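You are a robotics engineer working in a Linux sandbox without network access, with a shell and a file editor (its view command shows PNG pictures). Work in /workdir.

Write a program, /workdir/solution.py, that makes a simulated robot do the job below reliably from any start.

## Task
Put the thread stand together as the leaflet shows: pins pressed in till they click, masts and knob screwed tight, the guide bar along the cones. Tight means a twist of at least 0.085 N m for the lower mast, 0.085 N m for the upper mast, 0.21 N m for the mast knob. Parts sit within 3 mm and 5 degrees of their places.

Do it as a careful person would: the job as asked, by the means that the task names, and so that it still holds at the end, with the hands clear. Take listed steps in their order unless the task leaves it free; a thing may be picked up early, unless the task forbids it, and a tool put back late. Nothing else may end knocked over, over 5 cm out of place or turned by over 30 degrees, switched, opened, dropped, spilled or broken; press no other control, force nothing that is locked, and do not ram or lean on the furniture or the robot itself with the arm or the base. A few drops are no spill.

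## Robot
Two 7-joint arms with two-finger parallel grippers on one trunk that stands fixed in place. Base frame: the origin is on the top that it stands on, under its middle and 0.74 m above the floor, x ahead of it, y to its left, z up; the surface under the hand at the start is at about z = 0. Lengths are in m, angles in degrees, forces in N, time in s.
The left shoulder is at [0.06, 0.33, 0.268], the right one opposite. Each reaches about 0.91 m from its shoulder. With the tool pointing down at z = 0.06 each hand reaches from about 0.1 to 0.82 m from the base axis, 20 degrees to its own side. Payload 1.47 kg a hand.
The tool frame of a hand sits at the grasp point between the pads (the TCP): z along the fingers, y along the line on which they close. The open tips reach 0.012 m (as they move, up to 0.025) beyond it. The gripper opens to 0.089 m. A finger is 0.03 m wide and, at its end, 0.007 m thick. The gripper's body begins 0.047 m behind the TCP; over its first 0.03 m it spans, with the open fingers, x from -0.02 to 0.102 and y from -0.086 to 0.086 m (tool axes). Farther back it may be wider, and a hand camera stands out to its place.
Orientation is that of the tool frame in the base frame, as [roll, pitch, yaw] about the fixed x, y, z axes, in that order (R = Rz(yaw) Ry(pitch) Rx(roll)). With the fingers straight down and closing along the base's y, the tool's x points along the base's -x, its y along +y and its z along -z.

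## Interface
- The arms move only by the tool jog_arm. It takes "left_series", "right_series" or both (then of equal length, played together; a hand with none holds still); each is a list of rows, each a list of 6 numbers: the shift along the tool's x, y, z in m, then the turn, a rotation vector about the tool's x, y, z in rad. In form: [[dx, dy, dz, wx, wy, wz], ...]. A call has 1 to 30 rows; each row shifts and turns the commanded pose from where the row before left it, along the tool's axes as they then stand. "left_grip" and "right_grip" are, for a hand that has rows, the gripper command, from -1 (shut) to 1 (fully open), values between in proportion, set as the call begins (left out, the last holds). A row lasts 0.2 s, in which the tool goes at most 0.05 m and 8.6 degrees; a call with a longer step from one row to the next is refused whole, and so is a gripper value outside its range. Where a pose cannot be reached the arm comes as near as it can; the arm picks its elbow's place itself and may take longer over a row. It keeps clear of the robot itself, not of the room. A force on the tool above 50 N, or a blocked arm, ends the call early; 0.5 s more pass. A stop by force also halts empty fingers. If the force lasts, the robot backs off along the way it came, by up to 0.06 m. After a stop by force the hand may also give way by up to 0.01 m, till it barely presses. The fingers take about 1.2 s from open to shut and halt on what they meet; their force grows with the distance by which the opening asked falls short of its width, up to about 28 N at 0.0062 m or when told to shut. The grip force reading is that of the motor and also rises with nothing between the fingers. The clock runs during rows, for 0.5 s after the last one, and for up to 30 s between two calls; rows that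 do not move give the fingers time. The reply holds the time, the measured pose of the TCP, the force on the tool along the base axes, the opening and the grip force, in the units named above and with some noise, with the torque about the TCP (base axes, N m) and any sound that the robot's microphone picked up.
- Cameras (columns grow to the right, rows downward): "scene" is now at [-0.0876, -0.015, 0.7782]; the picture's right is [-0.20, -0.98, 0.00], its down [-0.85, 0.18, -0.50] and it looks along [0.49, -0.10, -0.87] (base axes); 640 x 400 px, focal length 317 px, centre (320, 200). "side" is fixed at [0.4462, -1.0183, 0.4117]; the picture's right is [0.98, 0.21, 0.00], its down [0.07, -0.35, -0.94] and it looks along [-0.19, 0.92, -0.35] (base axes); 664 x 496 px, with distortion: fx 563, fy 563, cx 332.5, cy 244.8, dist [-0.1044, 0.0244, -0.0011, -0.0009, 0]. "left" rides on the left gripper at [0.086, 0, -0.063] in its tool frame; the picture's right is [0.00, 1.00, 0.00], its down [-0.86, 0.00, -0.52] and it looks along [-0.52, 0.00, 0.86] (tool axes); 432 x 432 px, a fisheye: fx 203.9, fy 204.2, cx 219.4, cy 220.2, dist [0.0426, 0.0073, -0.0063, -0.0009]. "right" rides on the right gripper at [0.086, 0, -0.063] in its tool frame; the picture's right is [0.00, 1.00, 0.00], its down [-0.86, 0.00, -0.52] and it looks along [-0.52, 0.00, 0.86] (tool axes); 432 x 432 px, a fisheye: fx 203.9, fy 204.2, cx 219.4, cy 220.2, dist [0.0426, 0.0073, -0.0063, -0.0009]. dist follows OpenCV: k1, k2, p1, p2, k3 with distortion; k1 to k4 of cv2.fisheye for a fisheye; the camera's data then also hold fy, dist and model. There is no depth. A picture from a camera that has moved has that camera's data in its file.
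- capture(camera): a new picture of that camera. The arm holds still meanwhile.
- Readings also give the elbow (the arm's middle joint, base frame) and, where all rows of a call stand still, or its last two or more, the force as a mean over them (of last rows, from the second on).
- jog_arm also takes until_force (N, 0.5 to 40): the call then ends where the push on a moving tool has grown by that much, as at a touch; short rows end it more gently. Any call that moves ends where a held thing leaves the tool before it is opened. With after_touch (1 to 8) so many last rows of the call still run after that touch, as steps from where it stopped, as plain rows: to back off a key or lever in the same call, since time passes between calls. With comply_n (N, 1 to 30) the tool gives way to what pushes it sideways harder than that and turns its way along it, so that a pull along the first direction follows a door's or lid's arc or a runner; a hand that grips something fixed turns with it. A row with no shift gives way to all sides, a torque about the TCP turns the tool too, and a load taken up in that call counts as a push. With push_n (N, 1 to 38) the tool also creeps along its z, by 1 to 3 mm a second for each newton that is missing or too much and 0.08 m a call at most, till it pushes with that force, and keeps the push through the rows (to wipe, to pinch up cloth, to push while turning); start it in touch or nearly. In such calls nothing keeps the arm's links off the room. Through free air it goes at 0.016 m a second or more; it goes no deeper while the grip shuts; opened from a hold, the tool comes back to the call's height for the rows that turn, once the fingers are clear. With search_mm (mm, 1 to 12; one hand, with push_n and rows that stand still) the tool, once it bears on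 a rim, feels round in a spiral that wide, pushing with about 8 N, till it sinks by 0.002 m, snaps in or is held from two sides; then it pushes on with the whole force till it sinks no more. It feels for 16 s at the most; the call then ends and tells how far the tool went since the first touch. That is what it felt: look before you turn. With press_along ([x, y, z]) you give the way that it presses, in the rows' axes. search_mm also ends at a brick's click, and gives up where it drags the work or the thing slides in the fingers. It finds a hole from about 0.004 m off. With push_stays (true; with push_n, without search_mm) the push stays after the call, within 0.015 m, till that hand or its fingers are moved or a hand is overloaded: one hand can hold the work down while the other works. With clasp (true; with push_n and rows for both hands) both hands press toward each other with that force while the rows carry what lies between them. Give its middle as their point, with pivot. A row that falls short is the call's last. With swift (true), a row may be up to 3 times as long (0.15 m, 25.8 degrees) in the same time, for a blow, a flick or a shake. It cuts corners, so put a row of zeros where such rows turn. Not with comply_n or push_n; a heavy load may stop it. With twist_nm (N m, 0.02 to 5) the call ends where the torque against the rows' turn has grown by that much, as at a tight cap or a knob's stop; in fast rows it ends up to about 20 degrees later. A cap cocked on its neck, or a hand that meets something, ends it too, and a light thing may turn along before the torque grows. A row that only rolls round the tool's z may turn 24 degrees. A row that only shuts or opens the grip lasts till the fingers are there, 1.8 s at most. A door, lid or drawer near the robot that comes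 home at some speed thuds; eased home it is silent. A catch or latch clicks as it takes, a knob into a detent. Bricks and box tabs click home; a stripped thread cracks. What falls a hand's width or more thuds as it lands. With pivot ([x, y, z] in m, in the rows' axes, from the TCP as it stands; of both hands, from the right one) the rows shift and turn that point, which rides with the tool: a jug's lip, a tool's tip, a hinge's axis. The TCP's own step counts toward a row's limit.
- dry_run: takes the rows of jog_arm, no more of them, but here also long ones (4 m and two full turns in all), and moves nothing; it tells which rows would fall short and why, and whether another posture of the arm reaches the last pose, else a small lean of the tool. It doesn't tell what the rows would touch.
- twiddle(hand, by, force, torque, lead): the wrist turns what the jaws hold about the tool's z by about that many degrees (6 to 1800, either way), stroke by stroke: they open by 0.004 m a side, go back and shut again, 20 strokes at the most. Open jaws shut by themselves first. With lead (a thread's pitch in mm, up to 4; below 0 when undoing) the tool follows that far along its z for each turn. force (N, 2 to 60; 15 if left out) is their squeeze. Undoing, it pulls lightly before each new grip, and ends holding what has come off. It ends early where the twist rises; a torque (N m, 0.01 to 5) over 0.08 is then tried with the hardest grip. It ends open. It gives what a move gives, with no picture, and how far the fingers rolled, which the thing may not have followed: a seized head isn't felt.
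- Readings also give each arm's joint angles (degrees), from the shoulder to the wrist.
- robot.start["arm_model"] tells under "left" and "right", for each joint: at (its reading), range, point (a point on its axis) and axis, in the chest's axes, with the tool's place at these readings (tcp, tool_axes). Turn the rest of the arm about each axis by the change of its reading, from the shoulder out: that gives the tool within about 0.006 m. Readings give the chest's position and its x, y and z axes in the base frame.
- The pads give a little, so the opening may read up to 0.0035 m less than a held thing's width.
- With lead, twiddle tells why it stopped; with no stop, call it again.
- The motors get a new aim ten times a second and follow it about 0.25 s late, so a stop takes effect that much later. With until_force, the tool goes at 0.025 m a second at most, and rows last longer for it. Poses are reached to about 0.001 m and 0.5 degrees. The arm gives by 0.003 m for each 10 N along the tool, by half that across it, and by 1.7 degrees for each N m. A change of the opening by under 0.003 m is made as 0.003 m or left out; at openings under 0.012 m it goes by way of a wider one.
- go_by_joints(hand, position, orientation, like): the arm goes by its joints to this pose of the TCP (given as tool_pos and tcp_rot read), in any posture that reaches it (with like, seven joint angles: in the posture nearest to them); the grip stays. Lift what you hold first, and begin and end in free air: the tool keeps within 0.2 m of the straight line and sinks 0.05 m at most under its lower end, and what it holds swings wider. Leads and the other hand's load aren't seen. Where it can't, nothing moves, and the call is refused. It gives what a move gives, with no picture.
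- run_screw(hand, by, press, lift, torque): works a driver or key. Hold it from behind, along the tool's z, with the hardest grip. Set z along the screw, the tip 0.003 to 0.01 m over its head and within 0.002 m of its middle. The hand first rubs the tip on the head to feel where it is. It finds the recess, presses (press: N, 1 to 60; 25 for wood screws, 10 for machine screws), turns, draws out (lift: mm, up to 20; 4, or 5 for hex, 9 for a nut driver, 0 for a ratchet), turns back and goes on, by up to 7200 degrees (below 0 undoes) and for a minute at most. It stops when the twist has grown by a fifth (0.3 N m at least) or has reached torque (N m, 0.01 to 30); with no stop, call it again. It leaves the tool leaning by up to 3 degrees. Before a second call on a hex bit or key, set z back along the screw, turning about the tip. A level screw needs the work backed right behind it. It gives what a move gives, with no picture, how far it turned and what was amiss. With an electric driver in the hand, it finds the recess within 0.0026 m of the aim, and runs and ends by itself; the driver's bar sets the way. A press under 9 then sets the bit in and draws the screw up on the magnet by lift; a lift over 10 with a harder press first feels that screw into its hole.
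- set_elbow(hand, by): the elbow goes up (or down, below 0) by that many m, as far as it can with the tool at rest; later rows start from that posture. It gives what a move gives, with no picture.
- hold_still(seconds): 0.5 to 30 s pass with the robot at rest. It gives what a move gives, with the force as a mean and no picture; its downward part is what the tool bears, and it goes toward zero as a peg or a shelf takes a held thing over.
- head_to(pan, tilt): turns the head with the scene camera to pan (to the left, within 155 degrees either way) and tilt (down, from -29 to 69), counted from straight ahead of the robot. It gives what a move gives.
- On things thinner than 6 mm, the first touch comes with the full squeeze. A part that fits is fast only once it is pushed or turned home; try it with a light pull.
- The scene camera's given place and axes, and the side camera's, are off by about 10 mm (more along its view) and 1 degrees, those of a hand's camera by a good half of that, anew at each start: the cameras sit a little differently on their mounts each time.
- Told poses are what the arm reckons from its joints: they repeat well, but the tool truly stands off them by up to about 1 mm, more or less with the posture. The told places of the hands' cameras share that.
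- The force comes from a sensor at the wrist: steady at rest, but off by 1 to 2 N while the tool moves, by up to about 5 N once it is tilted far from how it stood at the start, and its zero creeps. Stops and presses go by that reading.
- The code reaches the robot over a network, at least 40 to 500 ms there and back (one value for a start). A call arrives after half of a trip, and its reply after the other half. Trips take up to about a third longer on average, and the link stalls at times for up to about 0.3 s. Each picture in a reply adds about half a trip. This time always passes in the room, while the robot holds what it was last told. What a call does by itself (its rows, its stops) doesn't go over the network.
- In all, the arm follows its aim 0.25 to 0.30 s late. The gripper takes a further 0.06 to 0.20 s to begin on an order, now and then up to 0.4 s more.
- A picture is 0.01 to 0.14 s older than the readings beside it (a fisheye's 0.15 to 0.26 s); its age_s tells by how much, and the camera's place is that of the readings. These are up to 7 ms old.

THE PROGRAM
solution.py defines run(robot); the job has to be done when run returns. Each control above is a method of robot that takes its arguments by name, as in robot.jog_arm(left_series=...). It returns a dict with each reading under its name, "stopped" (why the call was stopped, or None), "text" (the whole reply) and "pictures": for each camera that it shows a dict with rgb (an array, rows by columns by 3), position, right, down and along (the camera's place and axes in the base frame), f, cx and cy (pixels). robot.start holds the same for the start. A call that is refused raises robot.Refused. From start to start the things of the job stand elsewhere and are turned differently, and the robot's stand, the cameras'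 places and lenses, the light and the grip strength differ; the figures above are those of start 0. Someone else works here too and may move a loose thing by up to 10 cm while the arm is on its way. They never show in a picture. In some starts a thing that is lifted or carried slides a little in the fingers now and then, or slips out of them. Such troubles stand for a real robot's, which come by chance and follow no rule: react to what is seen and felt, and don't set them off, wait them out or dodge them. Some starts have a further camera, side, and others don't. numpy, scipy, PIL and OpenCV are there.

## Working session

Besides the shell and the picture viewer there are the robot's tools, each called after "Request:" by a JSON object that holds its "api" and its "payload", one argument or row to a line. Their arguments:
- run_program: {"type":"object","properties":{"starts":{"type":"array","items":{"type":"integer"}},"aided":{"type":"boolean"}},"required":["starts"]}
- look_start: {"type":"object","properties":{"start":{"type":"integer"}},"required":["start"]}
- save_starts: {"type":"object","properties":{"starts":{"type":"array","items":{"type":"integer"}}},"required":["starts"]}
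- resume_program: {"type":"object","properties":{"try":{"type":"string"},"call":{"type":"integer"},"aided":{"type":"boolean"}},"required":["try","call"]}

Start 0 reads:
clock: 0.0
left_tool_pos: [0.4554, 0.0823, 0.2769]
left_tcp_rot: [-180.0, 0.0, -180.0]
left_force: [0.0, 0.0, 0.0]
left_moment: [0.0, 0.0, 0.0]
left_grip_width: 0.0889
left_finger_force: 0.1
left_joint angles: [24.1, -2.2, 7.8, 111.3, 0.3, 70.8, -148.2]
left_elbow: [0.094, 0.307, 0.563]
right_tool_pos: [0.4066, -0.2212, 0.3113]
right_tcp_rot: [179.9, -0.1, 179.9]
right_force: [0.0, 0.0, 0.0]
right_moment: [0.0, 0.0, 0.0]
right_grip_width: 0.0889
right_finger_force: 0.1
right_joint angles: [64.7, -29.8, -37.3, 124.7, -17.7, 80.4, -145.5]
right_elbow: [0.0421, -0.4421, 0.5432]
chest position: [-0.0001, -0.0, 0.2682]
chest axes: [[1.0, -0.0003, 0.0], [0.0003, 1.0, 0.0], [0.0, 0.0, 1.0]]
head pan, tilt: [-11.8, 60.2]
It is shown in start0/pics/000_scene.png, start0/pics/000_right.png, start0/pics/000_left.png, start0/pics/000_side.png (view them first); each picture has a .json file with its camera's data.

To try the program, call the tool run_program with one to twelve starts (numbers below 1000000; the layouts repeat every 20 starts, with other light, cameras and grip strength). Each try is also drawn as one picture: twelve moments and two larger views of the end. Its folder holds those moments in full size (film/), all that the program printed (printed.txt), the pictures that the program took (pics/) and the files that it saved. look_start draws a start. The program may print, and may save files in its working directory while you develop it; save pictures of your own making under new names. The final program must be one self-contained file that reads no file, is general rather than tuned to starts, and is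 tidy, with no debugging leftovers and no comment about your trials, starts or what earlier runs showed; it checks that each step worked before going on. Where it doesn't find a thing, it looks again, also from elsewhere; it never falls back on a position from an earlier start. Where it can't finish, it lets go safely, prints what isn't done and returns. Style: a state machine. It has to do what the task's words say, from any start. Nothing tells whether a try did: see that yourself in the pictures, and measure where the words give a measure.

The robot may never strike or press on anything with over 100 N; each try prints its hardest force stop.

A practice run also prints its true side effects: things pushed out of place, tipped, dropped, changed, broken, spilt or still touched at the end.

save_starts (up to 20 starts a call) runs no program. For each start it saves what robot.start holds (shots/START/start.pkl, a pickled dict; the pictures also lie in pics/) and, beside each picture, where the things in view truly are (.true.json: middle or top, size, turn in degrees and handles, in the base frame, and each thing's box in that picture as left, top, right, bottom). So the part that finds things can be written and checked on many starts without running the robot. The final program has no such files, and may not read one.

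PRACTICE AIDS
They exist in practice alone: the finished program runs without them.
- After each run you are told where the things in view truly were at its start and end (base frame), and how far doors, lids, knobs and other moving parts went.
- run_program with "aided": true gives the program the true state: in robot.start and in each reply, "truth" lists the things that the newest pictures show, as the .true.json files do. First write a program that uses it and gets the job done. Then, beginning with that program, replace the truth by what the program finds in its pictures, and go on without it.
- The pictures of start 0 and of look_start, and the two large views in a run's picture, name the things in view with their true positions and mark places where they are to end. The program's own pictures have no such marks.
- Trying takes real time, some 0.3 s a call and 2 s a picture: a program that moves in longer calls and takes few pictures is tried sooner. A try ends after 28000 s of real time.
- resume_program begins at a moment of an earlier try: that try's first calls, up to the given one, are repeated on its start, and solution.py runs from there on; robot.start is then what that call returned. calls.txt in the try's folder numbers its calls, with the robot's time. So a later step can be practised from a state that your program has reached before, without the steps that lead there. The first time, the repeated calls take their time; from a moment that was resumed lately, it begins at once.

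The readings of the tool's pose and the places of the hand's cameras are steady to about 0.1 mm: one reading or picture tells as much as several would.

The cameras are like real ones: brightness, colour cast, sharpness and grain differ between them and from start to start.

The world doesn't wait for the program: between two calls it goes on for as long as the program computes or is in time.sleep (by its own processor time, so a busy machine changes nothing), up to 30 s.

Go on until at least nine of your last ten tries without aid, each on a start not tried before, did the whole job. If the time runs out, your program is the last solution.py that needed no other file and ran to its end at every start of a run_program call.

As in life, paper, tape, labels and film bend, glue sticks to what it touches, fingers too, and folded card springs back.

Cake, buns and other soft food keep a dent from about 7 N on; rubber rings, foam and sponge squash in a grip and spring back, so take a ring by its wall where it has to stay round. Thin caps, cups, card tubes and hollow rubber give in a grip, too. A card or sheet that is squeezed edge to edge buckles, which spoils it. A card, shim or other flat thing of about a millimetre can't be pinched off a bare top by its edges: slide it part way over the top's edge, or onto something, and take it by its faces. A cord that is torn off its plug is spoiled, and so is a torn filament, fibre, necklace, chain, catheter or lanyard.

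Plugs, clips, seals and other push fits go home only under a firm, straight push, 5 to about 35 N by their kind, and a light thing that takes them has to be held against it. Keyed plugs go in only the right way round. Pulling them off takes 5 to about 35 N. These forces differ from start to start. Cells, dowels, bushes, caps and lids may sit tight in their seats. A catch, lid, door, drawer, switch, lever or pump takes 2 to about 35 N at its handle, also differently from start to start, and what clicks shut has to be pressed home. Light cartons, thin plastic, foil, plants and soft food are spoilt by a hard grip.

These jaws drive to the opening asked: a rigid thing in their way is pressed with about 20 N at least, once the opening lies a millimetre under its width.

```bash
cd /workdir; ls -laR . | head -60; cat start0/pics/*.json | head -150; nproc; python3 -V
```

```text
.:
total 16
drwxr-xr-x  4 agent agent 4096 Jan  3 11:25 .
drwxr-xr-x 22 root  root  4096 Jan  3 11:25 ..
drwxr-xr-x  2 agent agent 4096 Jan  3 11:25 pics
drwxr-xr-x  3 agent agent 4096 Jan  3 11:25 start0

./pics:
total 8
drwxr-xr-x 2 agent agent 4096 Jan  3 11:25 .
drwxr-xr-x 4 agent agent 4096 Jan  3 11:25 ..

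./start0:
total 12
drwxr-xr-x 3 agent agent 4096 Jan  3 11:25 .
drwxr-xr-x 4 agent agent 4096 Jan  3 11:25 ..
drwxr-xr-x 2 agent agent 4096 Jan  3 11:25 pics

./start0/pics:
total 1360
drwxr-xr-x 2 agent agent   4096 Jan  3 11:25 .
drwxr-xr-x 3 agent agent   4096 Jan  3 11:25 ..
-rw-r--r-- 1 agent agent    266 Jan  1  1970 000_left.json
-rw-r--r-- 1 agent agent 254599 Jan  1  1970 000_left.png
-rw-r--r-- 1 agent agent    273 Jan  1  1970 000_right.json
-rw-r--r-- 1 agent agent 261947 Jan  1  1970 000_right.png
-rw-r--r-- 1 agent agent    200 Jan  1  1970 000_scene.json
-rw-r--r-- 1 agent agent 391005 Jan  1  1970 000_scene.png
-rw-r--r-- 1 agent agent    277 Jan  1  1970 000_side.json
-rw-r--r-- 1 agent agent 452462 Jan  1  1970 000_side.png
{"position": [0.3687, 0.0829, 0.3399], "right": [-0.0, 1.0, -0.0], "down": [0.8555, -0.0001, 0.5179], "along": [0.5179, -0.0, -0.8555], "f": 203.9, "cx": 219.4, "cy": 220.2, "fy": 204.2, "dist": [0.0426, 0.0073, -0.0063, -0.0009], "model": "fisheye", "age_s": 0.215}{"position": [0.3206, -0.2196, 0.3744], "right": [0.0016, 1.0, 0.0014], "down": [0.8563, -0.0021, 0.5164], "along": [0.5164, 0.0003, -0.8563], "f": 203.9, "cx": 219.4, "cy": 220.2, "fy": 204.2, "dist": [0.0426, 0.0073, -0.0063, -0.0009], "model": "fisheye", "age_s": 0.238}{"position": [-0.0876, -0.015, 0.7782], "right": [-0.2042, -0.9789, 0.0], "down": [-0.8495, 0.1772, -0.4969], "along": [0.4864, -0.1015, -0.8678], "f": 317.0, "cx": 320.0, "cy": 200.0, "age_s": 0.025}{"position": [0.4462, -1.0183, 0.4117], "right": [0.9782, 0.2078, 0.0], "down": [0.0733, -0.3453, -0.9356], "along": [-0.1944, 0.9152, -0.353], "f": 563.0, "cx": 332.5, "cy": 244.8, "fy": 563.0, "dist": [-0.1044, 0.0244, -0.0011, -0.0009, 0], "model": "radial", "age_s": 0.029}2
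Python 3.13.15
```

View /workdir/start0/pics/000_scene.png

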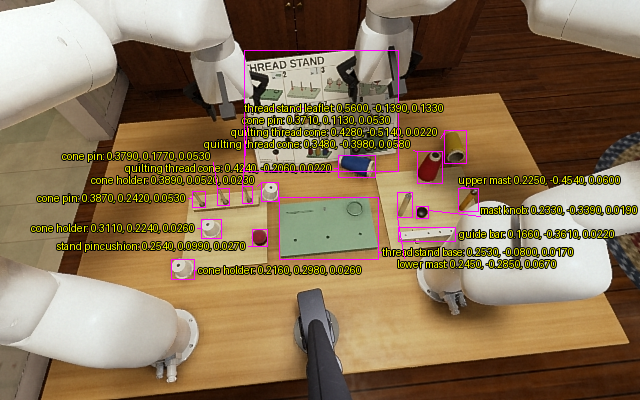

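View /workdir/start0/pics/000_right.png

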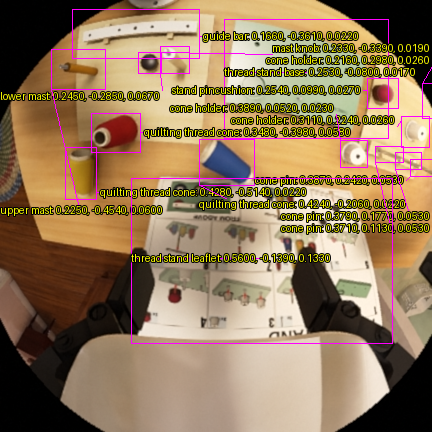

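View /workdir/start0/pics/000_left.png

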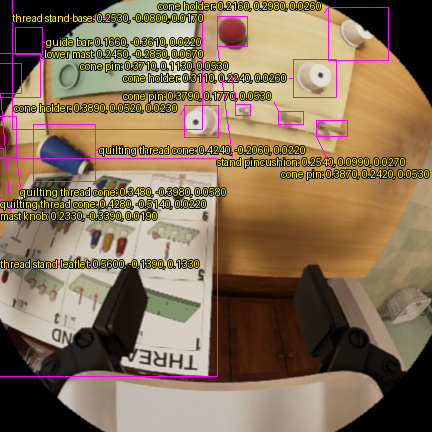

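View /workdir/start0/pics/000_side.png

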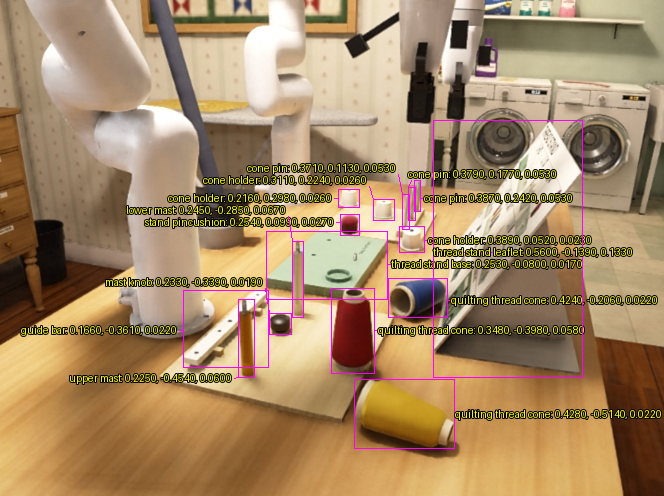

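Request:
{"api": "save_starts", "payload": {
  "starts": [0,1,2,3,4,5,6,7,8,9,10,11,12,13,14,15,16,17,18,19]
}}

```text
shots/0: start.pkl, pics/000_scene.true.json, pics/000_right.true.json, pics/000_left.true.json, pics/000_side.true.json
shots/1: start.pkl, pics/000_scene.true.json, pics/000_right.true.json, pics/000_left.true.json, pics/000_side.true.json
shots/2: start.pkl, pics/000_scene.true.json, pics/000_right.true.json, pics/000_left.true.json, pics/000_side.true.json
shots/3: start.pkl, pics/000_scene.true.json, pics/000_right.true.json, pics/000_left.true.json, pics/000_side.true.json
shots/4: start.pkl, pics/000_scene.true.json, pics/000_right.true.json, pics/000_left.true.json, pics/000_side.true.json
shots/5: start.pkl, pics/000_scene.true.json, pics/000_right.true.json, pics/000_left.true.json, pics/000_side.true.json
shots/6: start.pkl, pics/000_scene.true.json, pics/000_right.true.json, pics/000_left.true.json, pics/000_side.true.json
shots/7: start.pkl, pics/000_scene.true.json, pics/000_right.true.json, pics/000_left.true.json, pics/000_side.true.json
shots/8: start.pkl, pics/000_scene.true.json, pics/000_right.true.json, pics/000_left.true.json, pics/000_side.true.json
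shots/9: start.pkl, pics/000_scene.true.json, pics/000_right.true.json, pics/000_left.true.json, pics/000_side.true.json
shots/10: start.pkl, pics/000_scene.true.json, pics/000_right.true.json, pics/000_left.true.json, pics/000_side.true.json
shots/11: start.pkl, pics/000_scene.true.json, pics/000_right.true.json, pics/000_left.true.json, pics/000_side.true.json
shots/12: start.pkl, pics/000_scene.true.json, pics/000_right.true.json, pics/000_left.true.json, pics/000_side.true.json
shots/13: start.pkl, pics/000_scene.true.json, pics/000_right.true.json, pics/000_left.true.json, pics/000_side.true.json
shots/14: start.pkl, pics/000_scene.true.json, pics/000_right.true.json, pics/000_left.true.json, pics/000_side.true.json
shots/15: start.pkl, pics/000_scene.true.json, pics/000_right.true.json, pics/000_left.true.json, pics/000_side.true.json
shots/16: start.pkl, pics/000_scene.true.json, pics/000_right.true.json, pics/000_left.true.json, pics/000_side.true.json
shots/17: start.pkl, pics/000_scene.true.json, pics/000_right.true.json, pics/000_left.true.json, pics/000_side.true.json
shots/18: start.pkl, pics/000_scene.true.json, pics/000_right.true.json, pics/000_left.true.json, pics/000_side.true.json
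shots/19: start.pkl, pics/000_scene.true.json, pics/000_right.true.json, pics/000_left.true.json, pics/000_side.true.json
```

```bash
cd /workdir; ls -la shots/0 shots/0/pics; cat shots/0/pics/000_scene.true.json; python3 -c "
import pickle
d=pickle.load(open('shots/0/start.pkl','rb'))
for k,v in d.items():
    if k=='pictures':
        for c,p in v.items(): print(c,{a:(b.shape if hasattr(b,'shape') and a=='rgb' else b) for a,b in p.items()})
    else: print(k,repr(v))
"; pip list 2>/dev/null; free -g
```

```text
shots/0:
total 2828
drwxr-xr-x  3 agent agent    4096 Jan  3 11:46 .
drwxr-xr-x 22 agent agent    4096 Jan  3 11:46 ..
drwxr-xr-x  2 agent agent    4096 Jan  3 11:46 pics
-rw-r--r--  1 agent agent 2881168 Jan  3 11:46 start.pkl

shots/0/pics:
total 1304
drwxr-xr-x 2 agent agent   4096 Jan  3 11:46 .
drwxr-xr-x 3 agent agent   4096 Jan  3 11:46 ..
-rw-r--r-- 1 agent agent    266 Jan  1  1970 000_left.json
-rw-r--r-- 1 agent agent 231743 Jan  1  1970 000_left.png
-rw-r--r-- 1 agent agent   2765 Jan  1  1970 000_left.true.json
-rw-r--r-- 1 agent agent    273 Jan  1  1970 000_right.json
-rw-r--r-- 1 agent agent 239426 Jan  1  1970 000_right.png
-rw-r--r-- 1 agent agent   2802 Jan  1  1970 000_right.true.json
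-rw-r--r-- 1 agent agent    200 Jan  1  1970 000_scene.json
-rw-r--r-- 1 agent agent 379256 Jan  1  1970 000_scene.png
-rw-r--r-- 1 agent agent   2818 Jan  1  1970 000_scene.true.json
-rw-r--r-- 1 agent agent    277 Jan  1  1970 000_side.json
-rw-r--r-- 1 agent agent 437806 Jan  1  1970 000_side.png
-rw-r--r-- 1 agent agent   2819 Jan  1  1970 000_side.true.json
{"time_s": 0.0, "things": [{"name": "thread stand base", "centre": [0.253, -0.08, 0.017], "size": [0.25, 0.15, 0.034], "yaw": -97.0, "tilt": 0, "foot_top_z": [0.0, 0.034], "box": [279, 197, 378, 259]}, {"name": "cone holder", "centre": [0.216, 0.298, 0.026], "size": [0.049, 0.049, 0.035], "yaw": 168.0, "tilt": 0, "foot_top_z": [0.008, 0.043], "box": [171, 259, 194, 279]}, {"name": "quilting thread cone", "centre": [0.348, -0.398, 0.058], "size": [0.056, 0.056, 0.1], "yaw": 82.0, "tilt": 0, "foot_top_z": [0.008, 0.108], "box": [417, 151, 442, 183]}, {"name": "cone holder", "centre": [0.311, 0.224, 0.026], "size": [0.049, 0.049, 0.035], "yaw": -171.0, "tilt": 0, "foot_top_z": [0.008, 0.043], "box": [201, 219, 221, 238]}, {"name": "quilting thread cone", "centre": [0.428, -0.514, 0.022], "size": [0.056, 0.056, 0.1], "yaw": 87.0, "tilt": 95, "foot_top_z": [-0.019, 0.063], "box": [444, 130, 466, 163]}, {"name": "cone holder", "centre": [0.389, 0.052, 0.023], "size": [0.049, 0.049, 0.035], "yaw": -25.0, "tilt": 14, "foot_top_z": [-0.002, 0.047], "box": [261, 182, 278, 201]}, {"name": "quilting thread cone", "centre": [0.424, -0.206, 0.022], "size": [0.056, 0.056, 0.1], "yaw": -34.0, "tilt": 95, "foot_top_z": [-0.019, 0.063], "box": [338, 155, 375, 177]}, {"name": "stand pincushion", "centre": [0.254, 0.099, 0.027], "size": [0.039, 0.039, 0.038], "yaw": -133.0, "tilt": 0, "foot_top_z": [0.008, 0.047], "box": [252, 229,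 267, 246]}, {"name": "guide bar", "centre": [0.166, -0.361, 0.022], "size": [0.21, 0.02, 0.008], "yaw": -97.0, "tilt": 0, "foot_top_z": [0.018, 0.026], "box": [398, 227, 455, 241]}, {"name": "cone pin", "centre": [0.387, 0.242, 0.053], "size": [0.016, 0.016, 0.085], "yaw": -97.0, "tilt": 0, "foot_top_z": [0.01, 0.095], "box": [192, 191, 205, 207]}, {"name": "cone pin", "centre": [0.379, 0.177, 0.053], "size": [0.016, 0.016, 0.085], "yaw": -97.0, "tilt": 0, "foot_top_z": [0.01, 0.095], "box": [217, 188, 229, 205]}, {"name": "cone pin", "centre": [0.371, 0.113, 0.053], "size": [0.016, 0.016, 0.085], "yaw": -97.0, "tilt": 0, "foot_top_z": [0.01, 0.095], "box": [242, 186, 252, 203]}, {"name": "lower mast", "centre": [0.245, -0.285, 0.067], "size": [0.016, 0.016, 0.118], "yaw": -97.0, "tilt": 0, "foot_top_z": [0.008, 0.126], "box": [397, 192, 412, 217]}, {"name": "upper mast", "centre": [0.225, -0.454, 0.06], "size": [0.016, 0.016, 0.103], "yaw": -97.0, "tilt": 0, "foot_top_z": [0.008, 0.111], "box": [458, 188, 478, 211]}, {"name": "mast knob", "centre": [0.233, -0.339, 0.019], "size": [0.03, 0.03, 0.021], "yaw": 171.0, "tilt": 0, "foot_top_z": [0.008, 0.029], "box": [416, 206, 428, 218]}, {"name": "thread stand leaflet", "centre": [0.56, -0.139, 0.133], "size": [0.42, 0.193, 0.265], "yaw": -94.0, "tilt": 0, "foot_top_z": [0.0, 0.265], "box": [244, 50, 398, 171]}]}stopped None
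text 'clock: 0.0\nleft_tool_pos: [0.4554, 0.0823, 0.2769]\nleft_tcp_rot: [-180.0, 0.0, -180.0]\nleft_force: [0.0, 0.0, 0.0]\nleft_moment: [0.0, 0.0, 0.0]\nleft_grip_width: 0.0889\nleft_finger_force: 0.1\nleft_joint angles: [24.1, -2.2, 7.8, 111.3, 0.3, 70.8, -148.2]\nleft_elbow: [0.094, 0.307, 0.563]\nright_tool_pos: [0.4066, -0.2212, 0.3113]\nright_tcp_rot: [179.9, -0.1, 179.9]\nright_force: [0.0, 0.0, 0.0]\nright_moment: [0.0, 0.0, 0.0]\nright_grip_width: 0.0889\nright_finger_force: 0.1\nright_joint angles: [64.7, -29.8, -37.3, 124.7, -17.7, 80.4, -145.5]\nright_elbow: [0.0421, -0.4421, 0.5432]\nchest position: [-0.0001, -0.0, 0.2682]\nchest axes: [[1.0, -0.0003, 0.0], [0.0003, 1.0, 0.0], [0.0, 0.0, 1.0]]\nhead pan, tilt: [-11.8, 60.2]'
clock 0.0
left_tool_pos [0.4554, 0.0823, 0.2769]
left_tcp_rot [-180.0, 0.0, -180.0]
left_force [0.0, 0.0, 0.0]
left_moment [0.0, 0.0, 0.0]
left_grip_width 0.0889
left_finger_force 0.1
left_joint angles [24.1, -2.2, 7.8, 111.3, 0.3, 70.8, -148.2]
left_elbow [0.094, 0.307, 0.563]
right_tool_pos [0.4066, -0.2212, 0.3113]
right_tcp_rot [179.9, -0.1, 179.9]
right_force [0.0, 0.0, 0.0]
right_moment [0.0, 0.0, 0.0]
right_grip_width 0.0889
right_finger_force 0.1
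right_joint angles [64.7, -29.8, -37.3, 124.7, -17.7, 80.4, -145.5]
right_elbow [0.0421, -0.4421, 0.5432]
chest position [-0.0001, -0.0, 0.2682]
chest axes [[1.0, -0.0003, 0.0], [0.0003, 1.0, 0.0], [0.0, 0.0, 1.0]]
head pan, tilt [-11.8, 60.2]
scene {'position': array([-0.0876, -0.015 ,  0.7782]), 'right': array([-0.2042, -0.9789,  0.    ]), 'down': array([-0.8495,  0.1772, -0.4969]), 'along': array([ 0.4864, -0.1015, -0.8678]), 'f': 317.0, 'cx': 320.0, 'cy': 200.0, 'age_s': 0.025, 'rgb': (400, 640, 3)}
right {'position': array([ 0.3206, -0.2196,  0.3744]), 'right': array([0.0016, 1.    , 0.0014]), 'down': array([ 0.8563, -0.0021,  0.5164]), 'along': array([ 5.164e-01,  3.000e-04, -8.563e-01]), 'f': 203.9, 'cx': 219.4, 'cy': 220.2, 'fy': 204.2, 'dist': array([ 0.0426,  0.0073, -0.0063, -0.0009]), 'model': 'fisheye', 'age_s': 0.238, 'rgb': (432, 432, 3)}
left {'position': array([0.3687, 0.0829, 0.3399]), 'right': array([-0.,  1., -0.]), 'down': array([ 8.555e-01, -1.000e-04,  5.179e-01]), 'along': array([ 0.5179, -0.    , -0.8555]), 'f': 203.9, 'cx': 219.4, 'cy': 220.2, 'fy': 204.2, 'dist': array([ 0.0426,  0.0073, -0.0063, -0.0009]), 'model': 'fisheye', 'age_s': 0.215, 'rgb': (432, 432, 3)}
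side {'position': array([ 0.4462, -1.0183,  0.4117]), 'right': array([0.9782, 0.2078, 0.    ]), 'down': array([ 0.0733, -0.3453, -0.9356]), 'along': array([-0.1944,  0.9152, -0.353 ]), 'f': 563.0, 'cx': 332.5, 'cy': 244.8, 'fy': 563.0, 'dist': array([-0.1044,  0.0244, -0.0011, -0.0009,  0.    ]), 'model': 'radial', 'age_s': 0.029, 'rgb': (496, 664, 3)}
arm_model {'left': {'at': [24.13, -2.17, 7.79, 111.3, 0.31, 70.85, -148.22], 'range': [[-175.0, 175.0], [-116.0, 118.0], [-175.0, 175.0], [-3.0, 181.0], [-175.0, 175.0], [-95.0, 178.0], [-175.0, 175.0]], 'point': [[0.06, 0.33, 0.0], [0.06, 0.33, 0.0], [0.0499, 0.3345, 0.2928], [0.0944, 0.3068, 0.2948], [0.3907, 0.1225, 0.2557], [0.3907, 0.1225, 0.2557], [0.4553, 0.0824, 0.1587]], 'axis': [[0.0, 0.0, -1.0], [0.4088, 0.9126, 0.0], [0.0346, -0.0155, -0.9993], [0.5286, 0.8488, 0.0051], [-0.8028, 0.498, 0.328], [0.5271, 0.8498, 0.0], [-0.0001, 0.0001, 1.0]], 'slides': [False, False, False, False, False, False, False], 'tcp': [0.4553, 0.0824, 0.0089], 'tool_axes': [[-1.0, 0.0006, -0.0001], [0.0006, 1.0, -0.0001], [0.0001, -0.0001, -1.0]]}, 'right': {'at': [64.7, -29.8, -37.26, 124.66, -17.66, 80.35, -145.54], 'range': [[-175.0, 175.0], [-116.0, 118.0], [-175.0, 175.0], [-3.0, 181.0], [-175.0, 175.0], [-95.0, 178.0], [-175.0, 175.0]], 'point': [[0.06, -0.33, 0.0], [0.06, -0.33, 0.0], [-0.0022, -0.4616, 0.2543], [0.042, -0.4424, 0.2751], [0.3443, -0.2644, 0.2902], [0.3443, -0.2644, 0.2902], [0.4069, -0.2214, 0.1932]], 'axis': [[0.0, 0.0, 1.0], [-0.9041, 0.4273, 0.0], [-0.2123, -0.4493, 0.8678], [-0.4951, 0.8151, 0.3009], [0.8138, 0.5563, -0.1681], [-0.5641, 0.8257, 0.0019], [-0.0015, 0.0013, -1.0]], 'slides': [False, False, False, False, False, False, False], 'tcp': [0.4067, -0.2212, 0.0434], 'tool_axes': [[-1.0, 0.0022, 0.0015],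 [0.0022, 1.0, 0.0013], [-0.0015, 0.0013, -1.0]]}}
               total        used        free      shared  buff/cache   available
Mem:               3           0           3           0           0           3
Swap:              0           0           0
```

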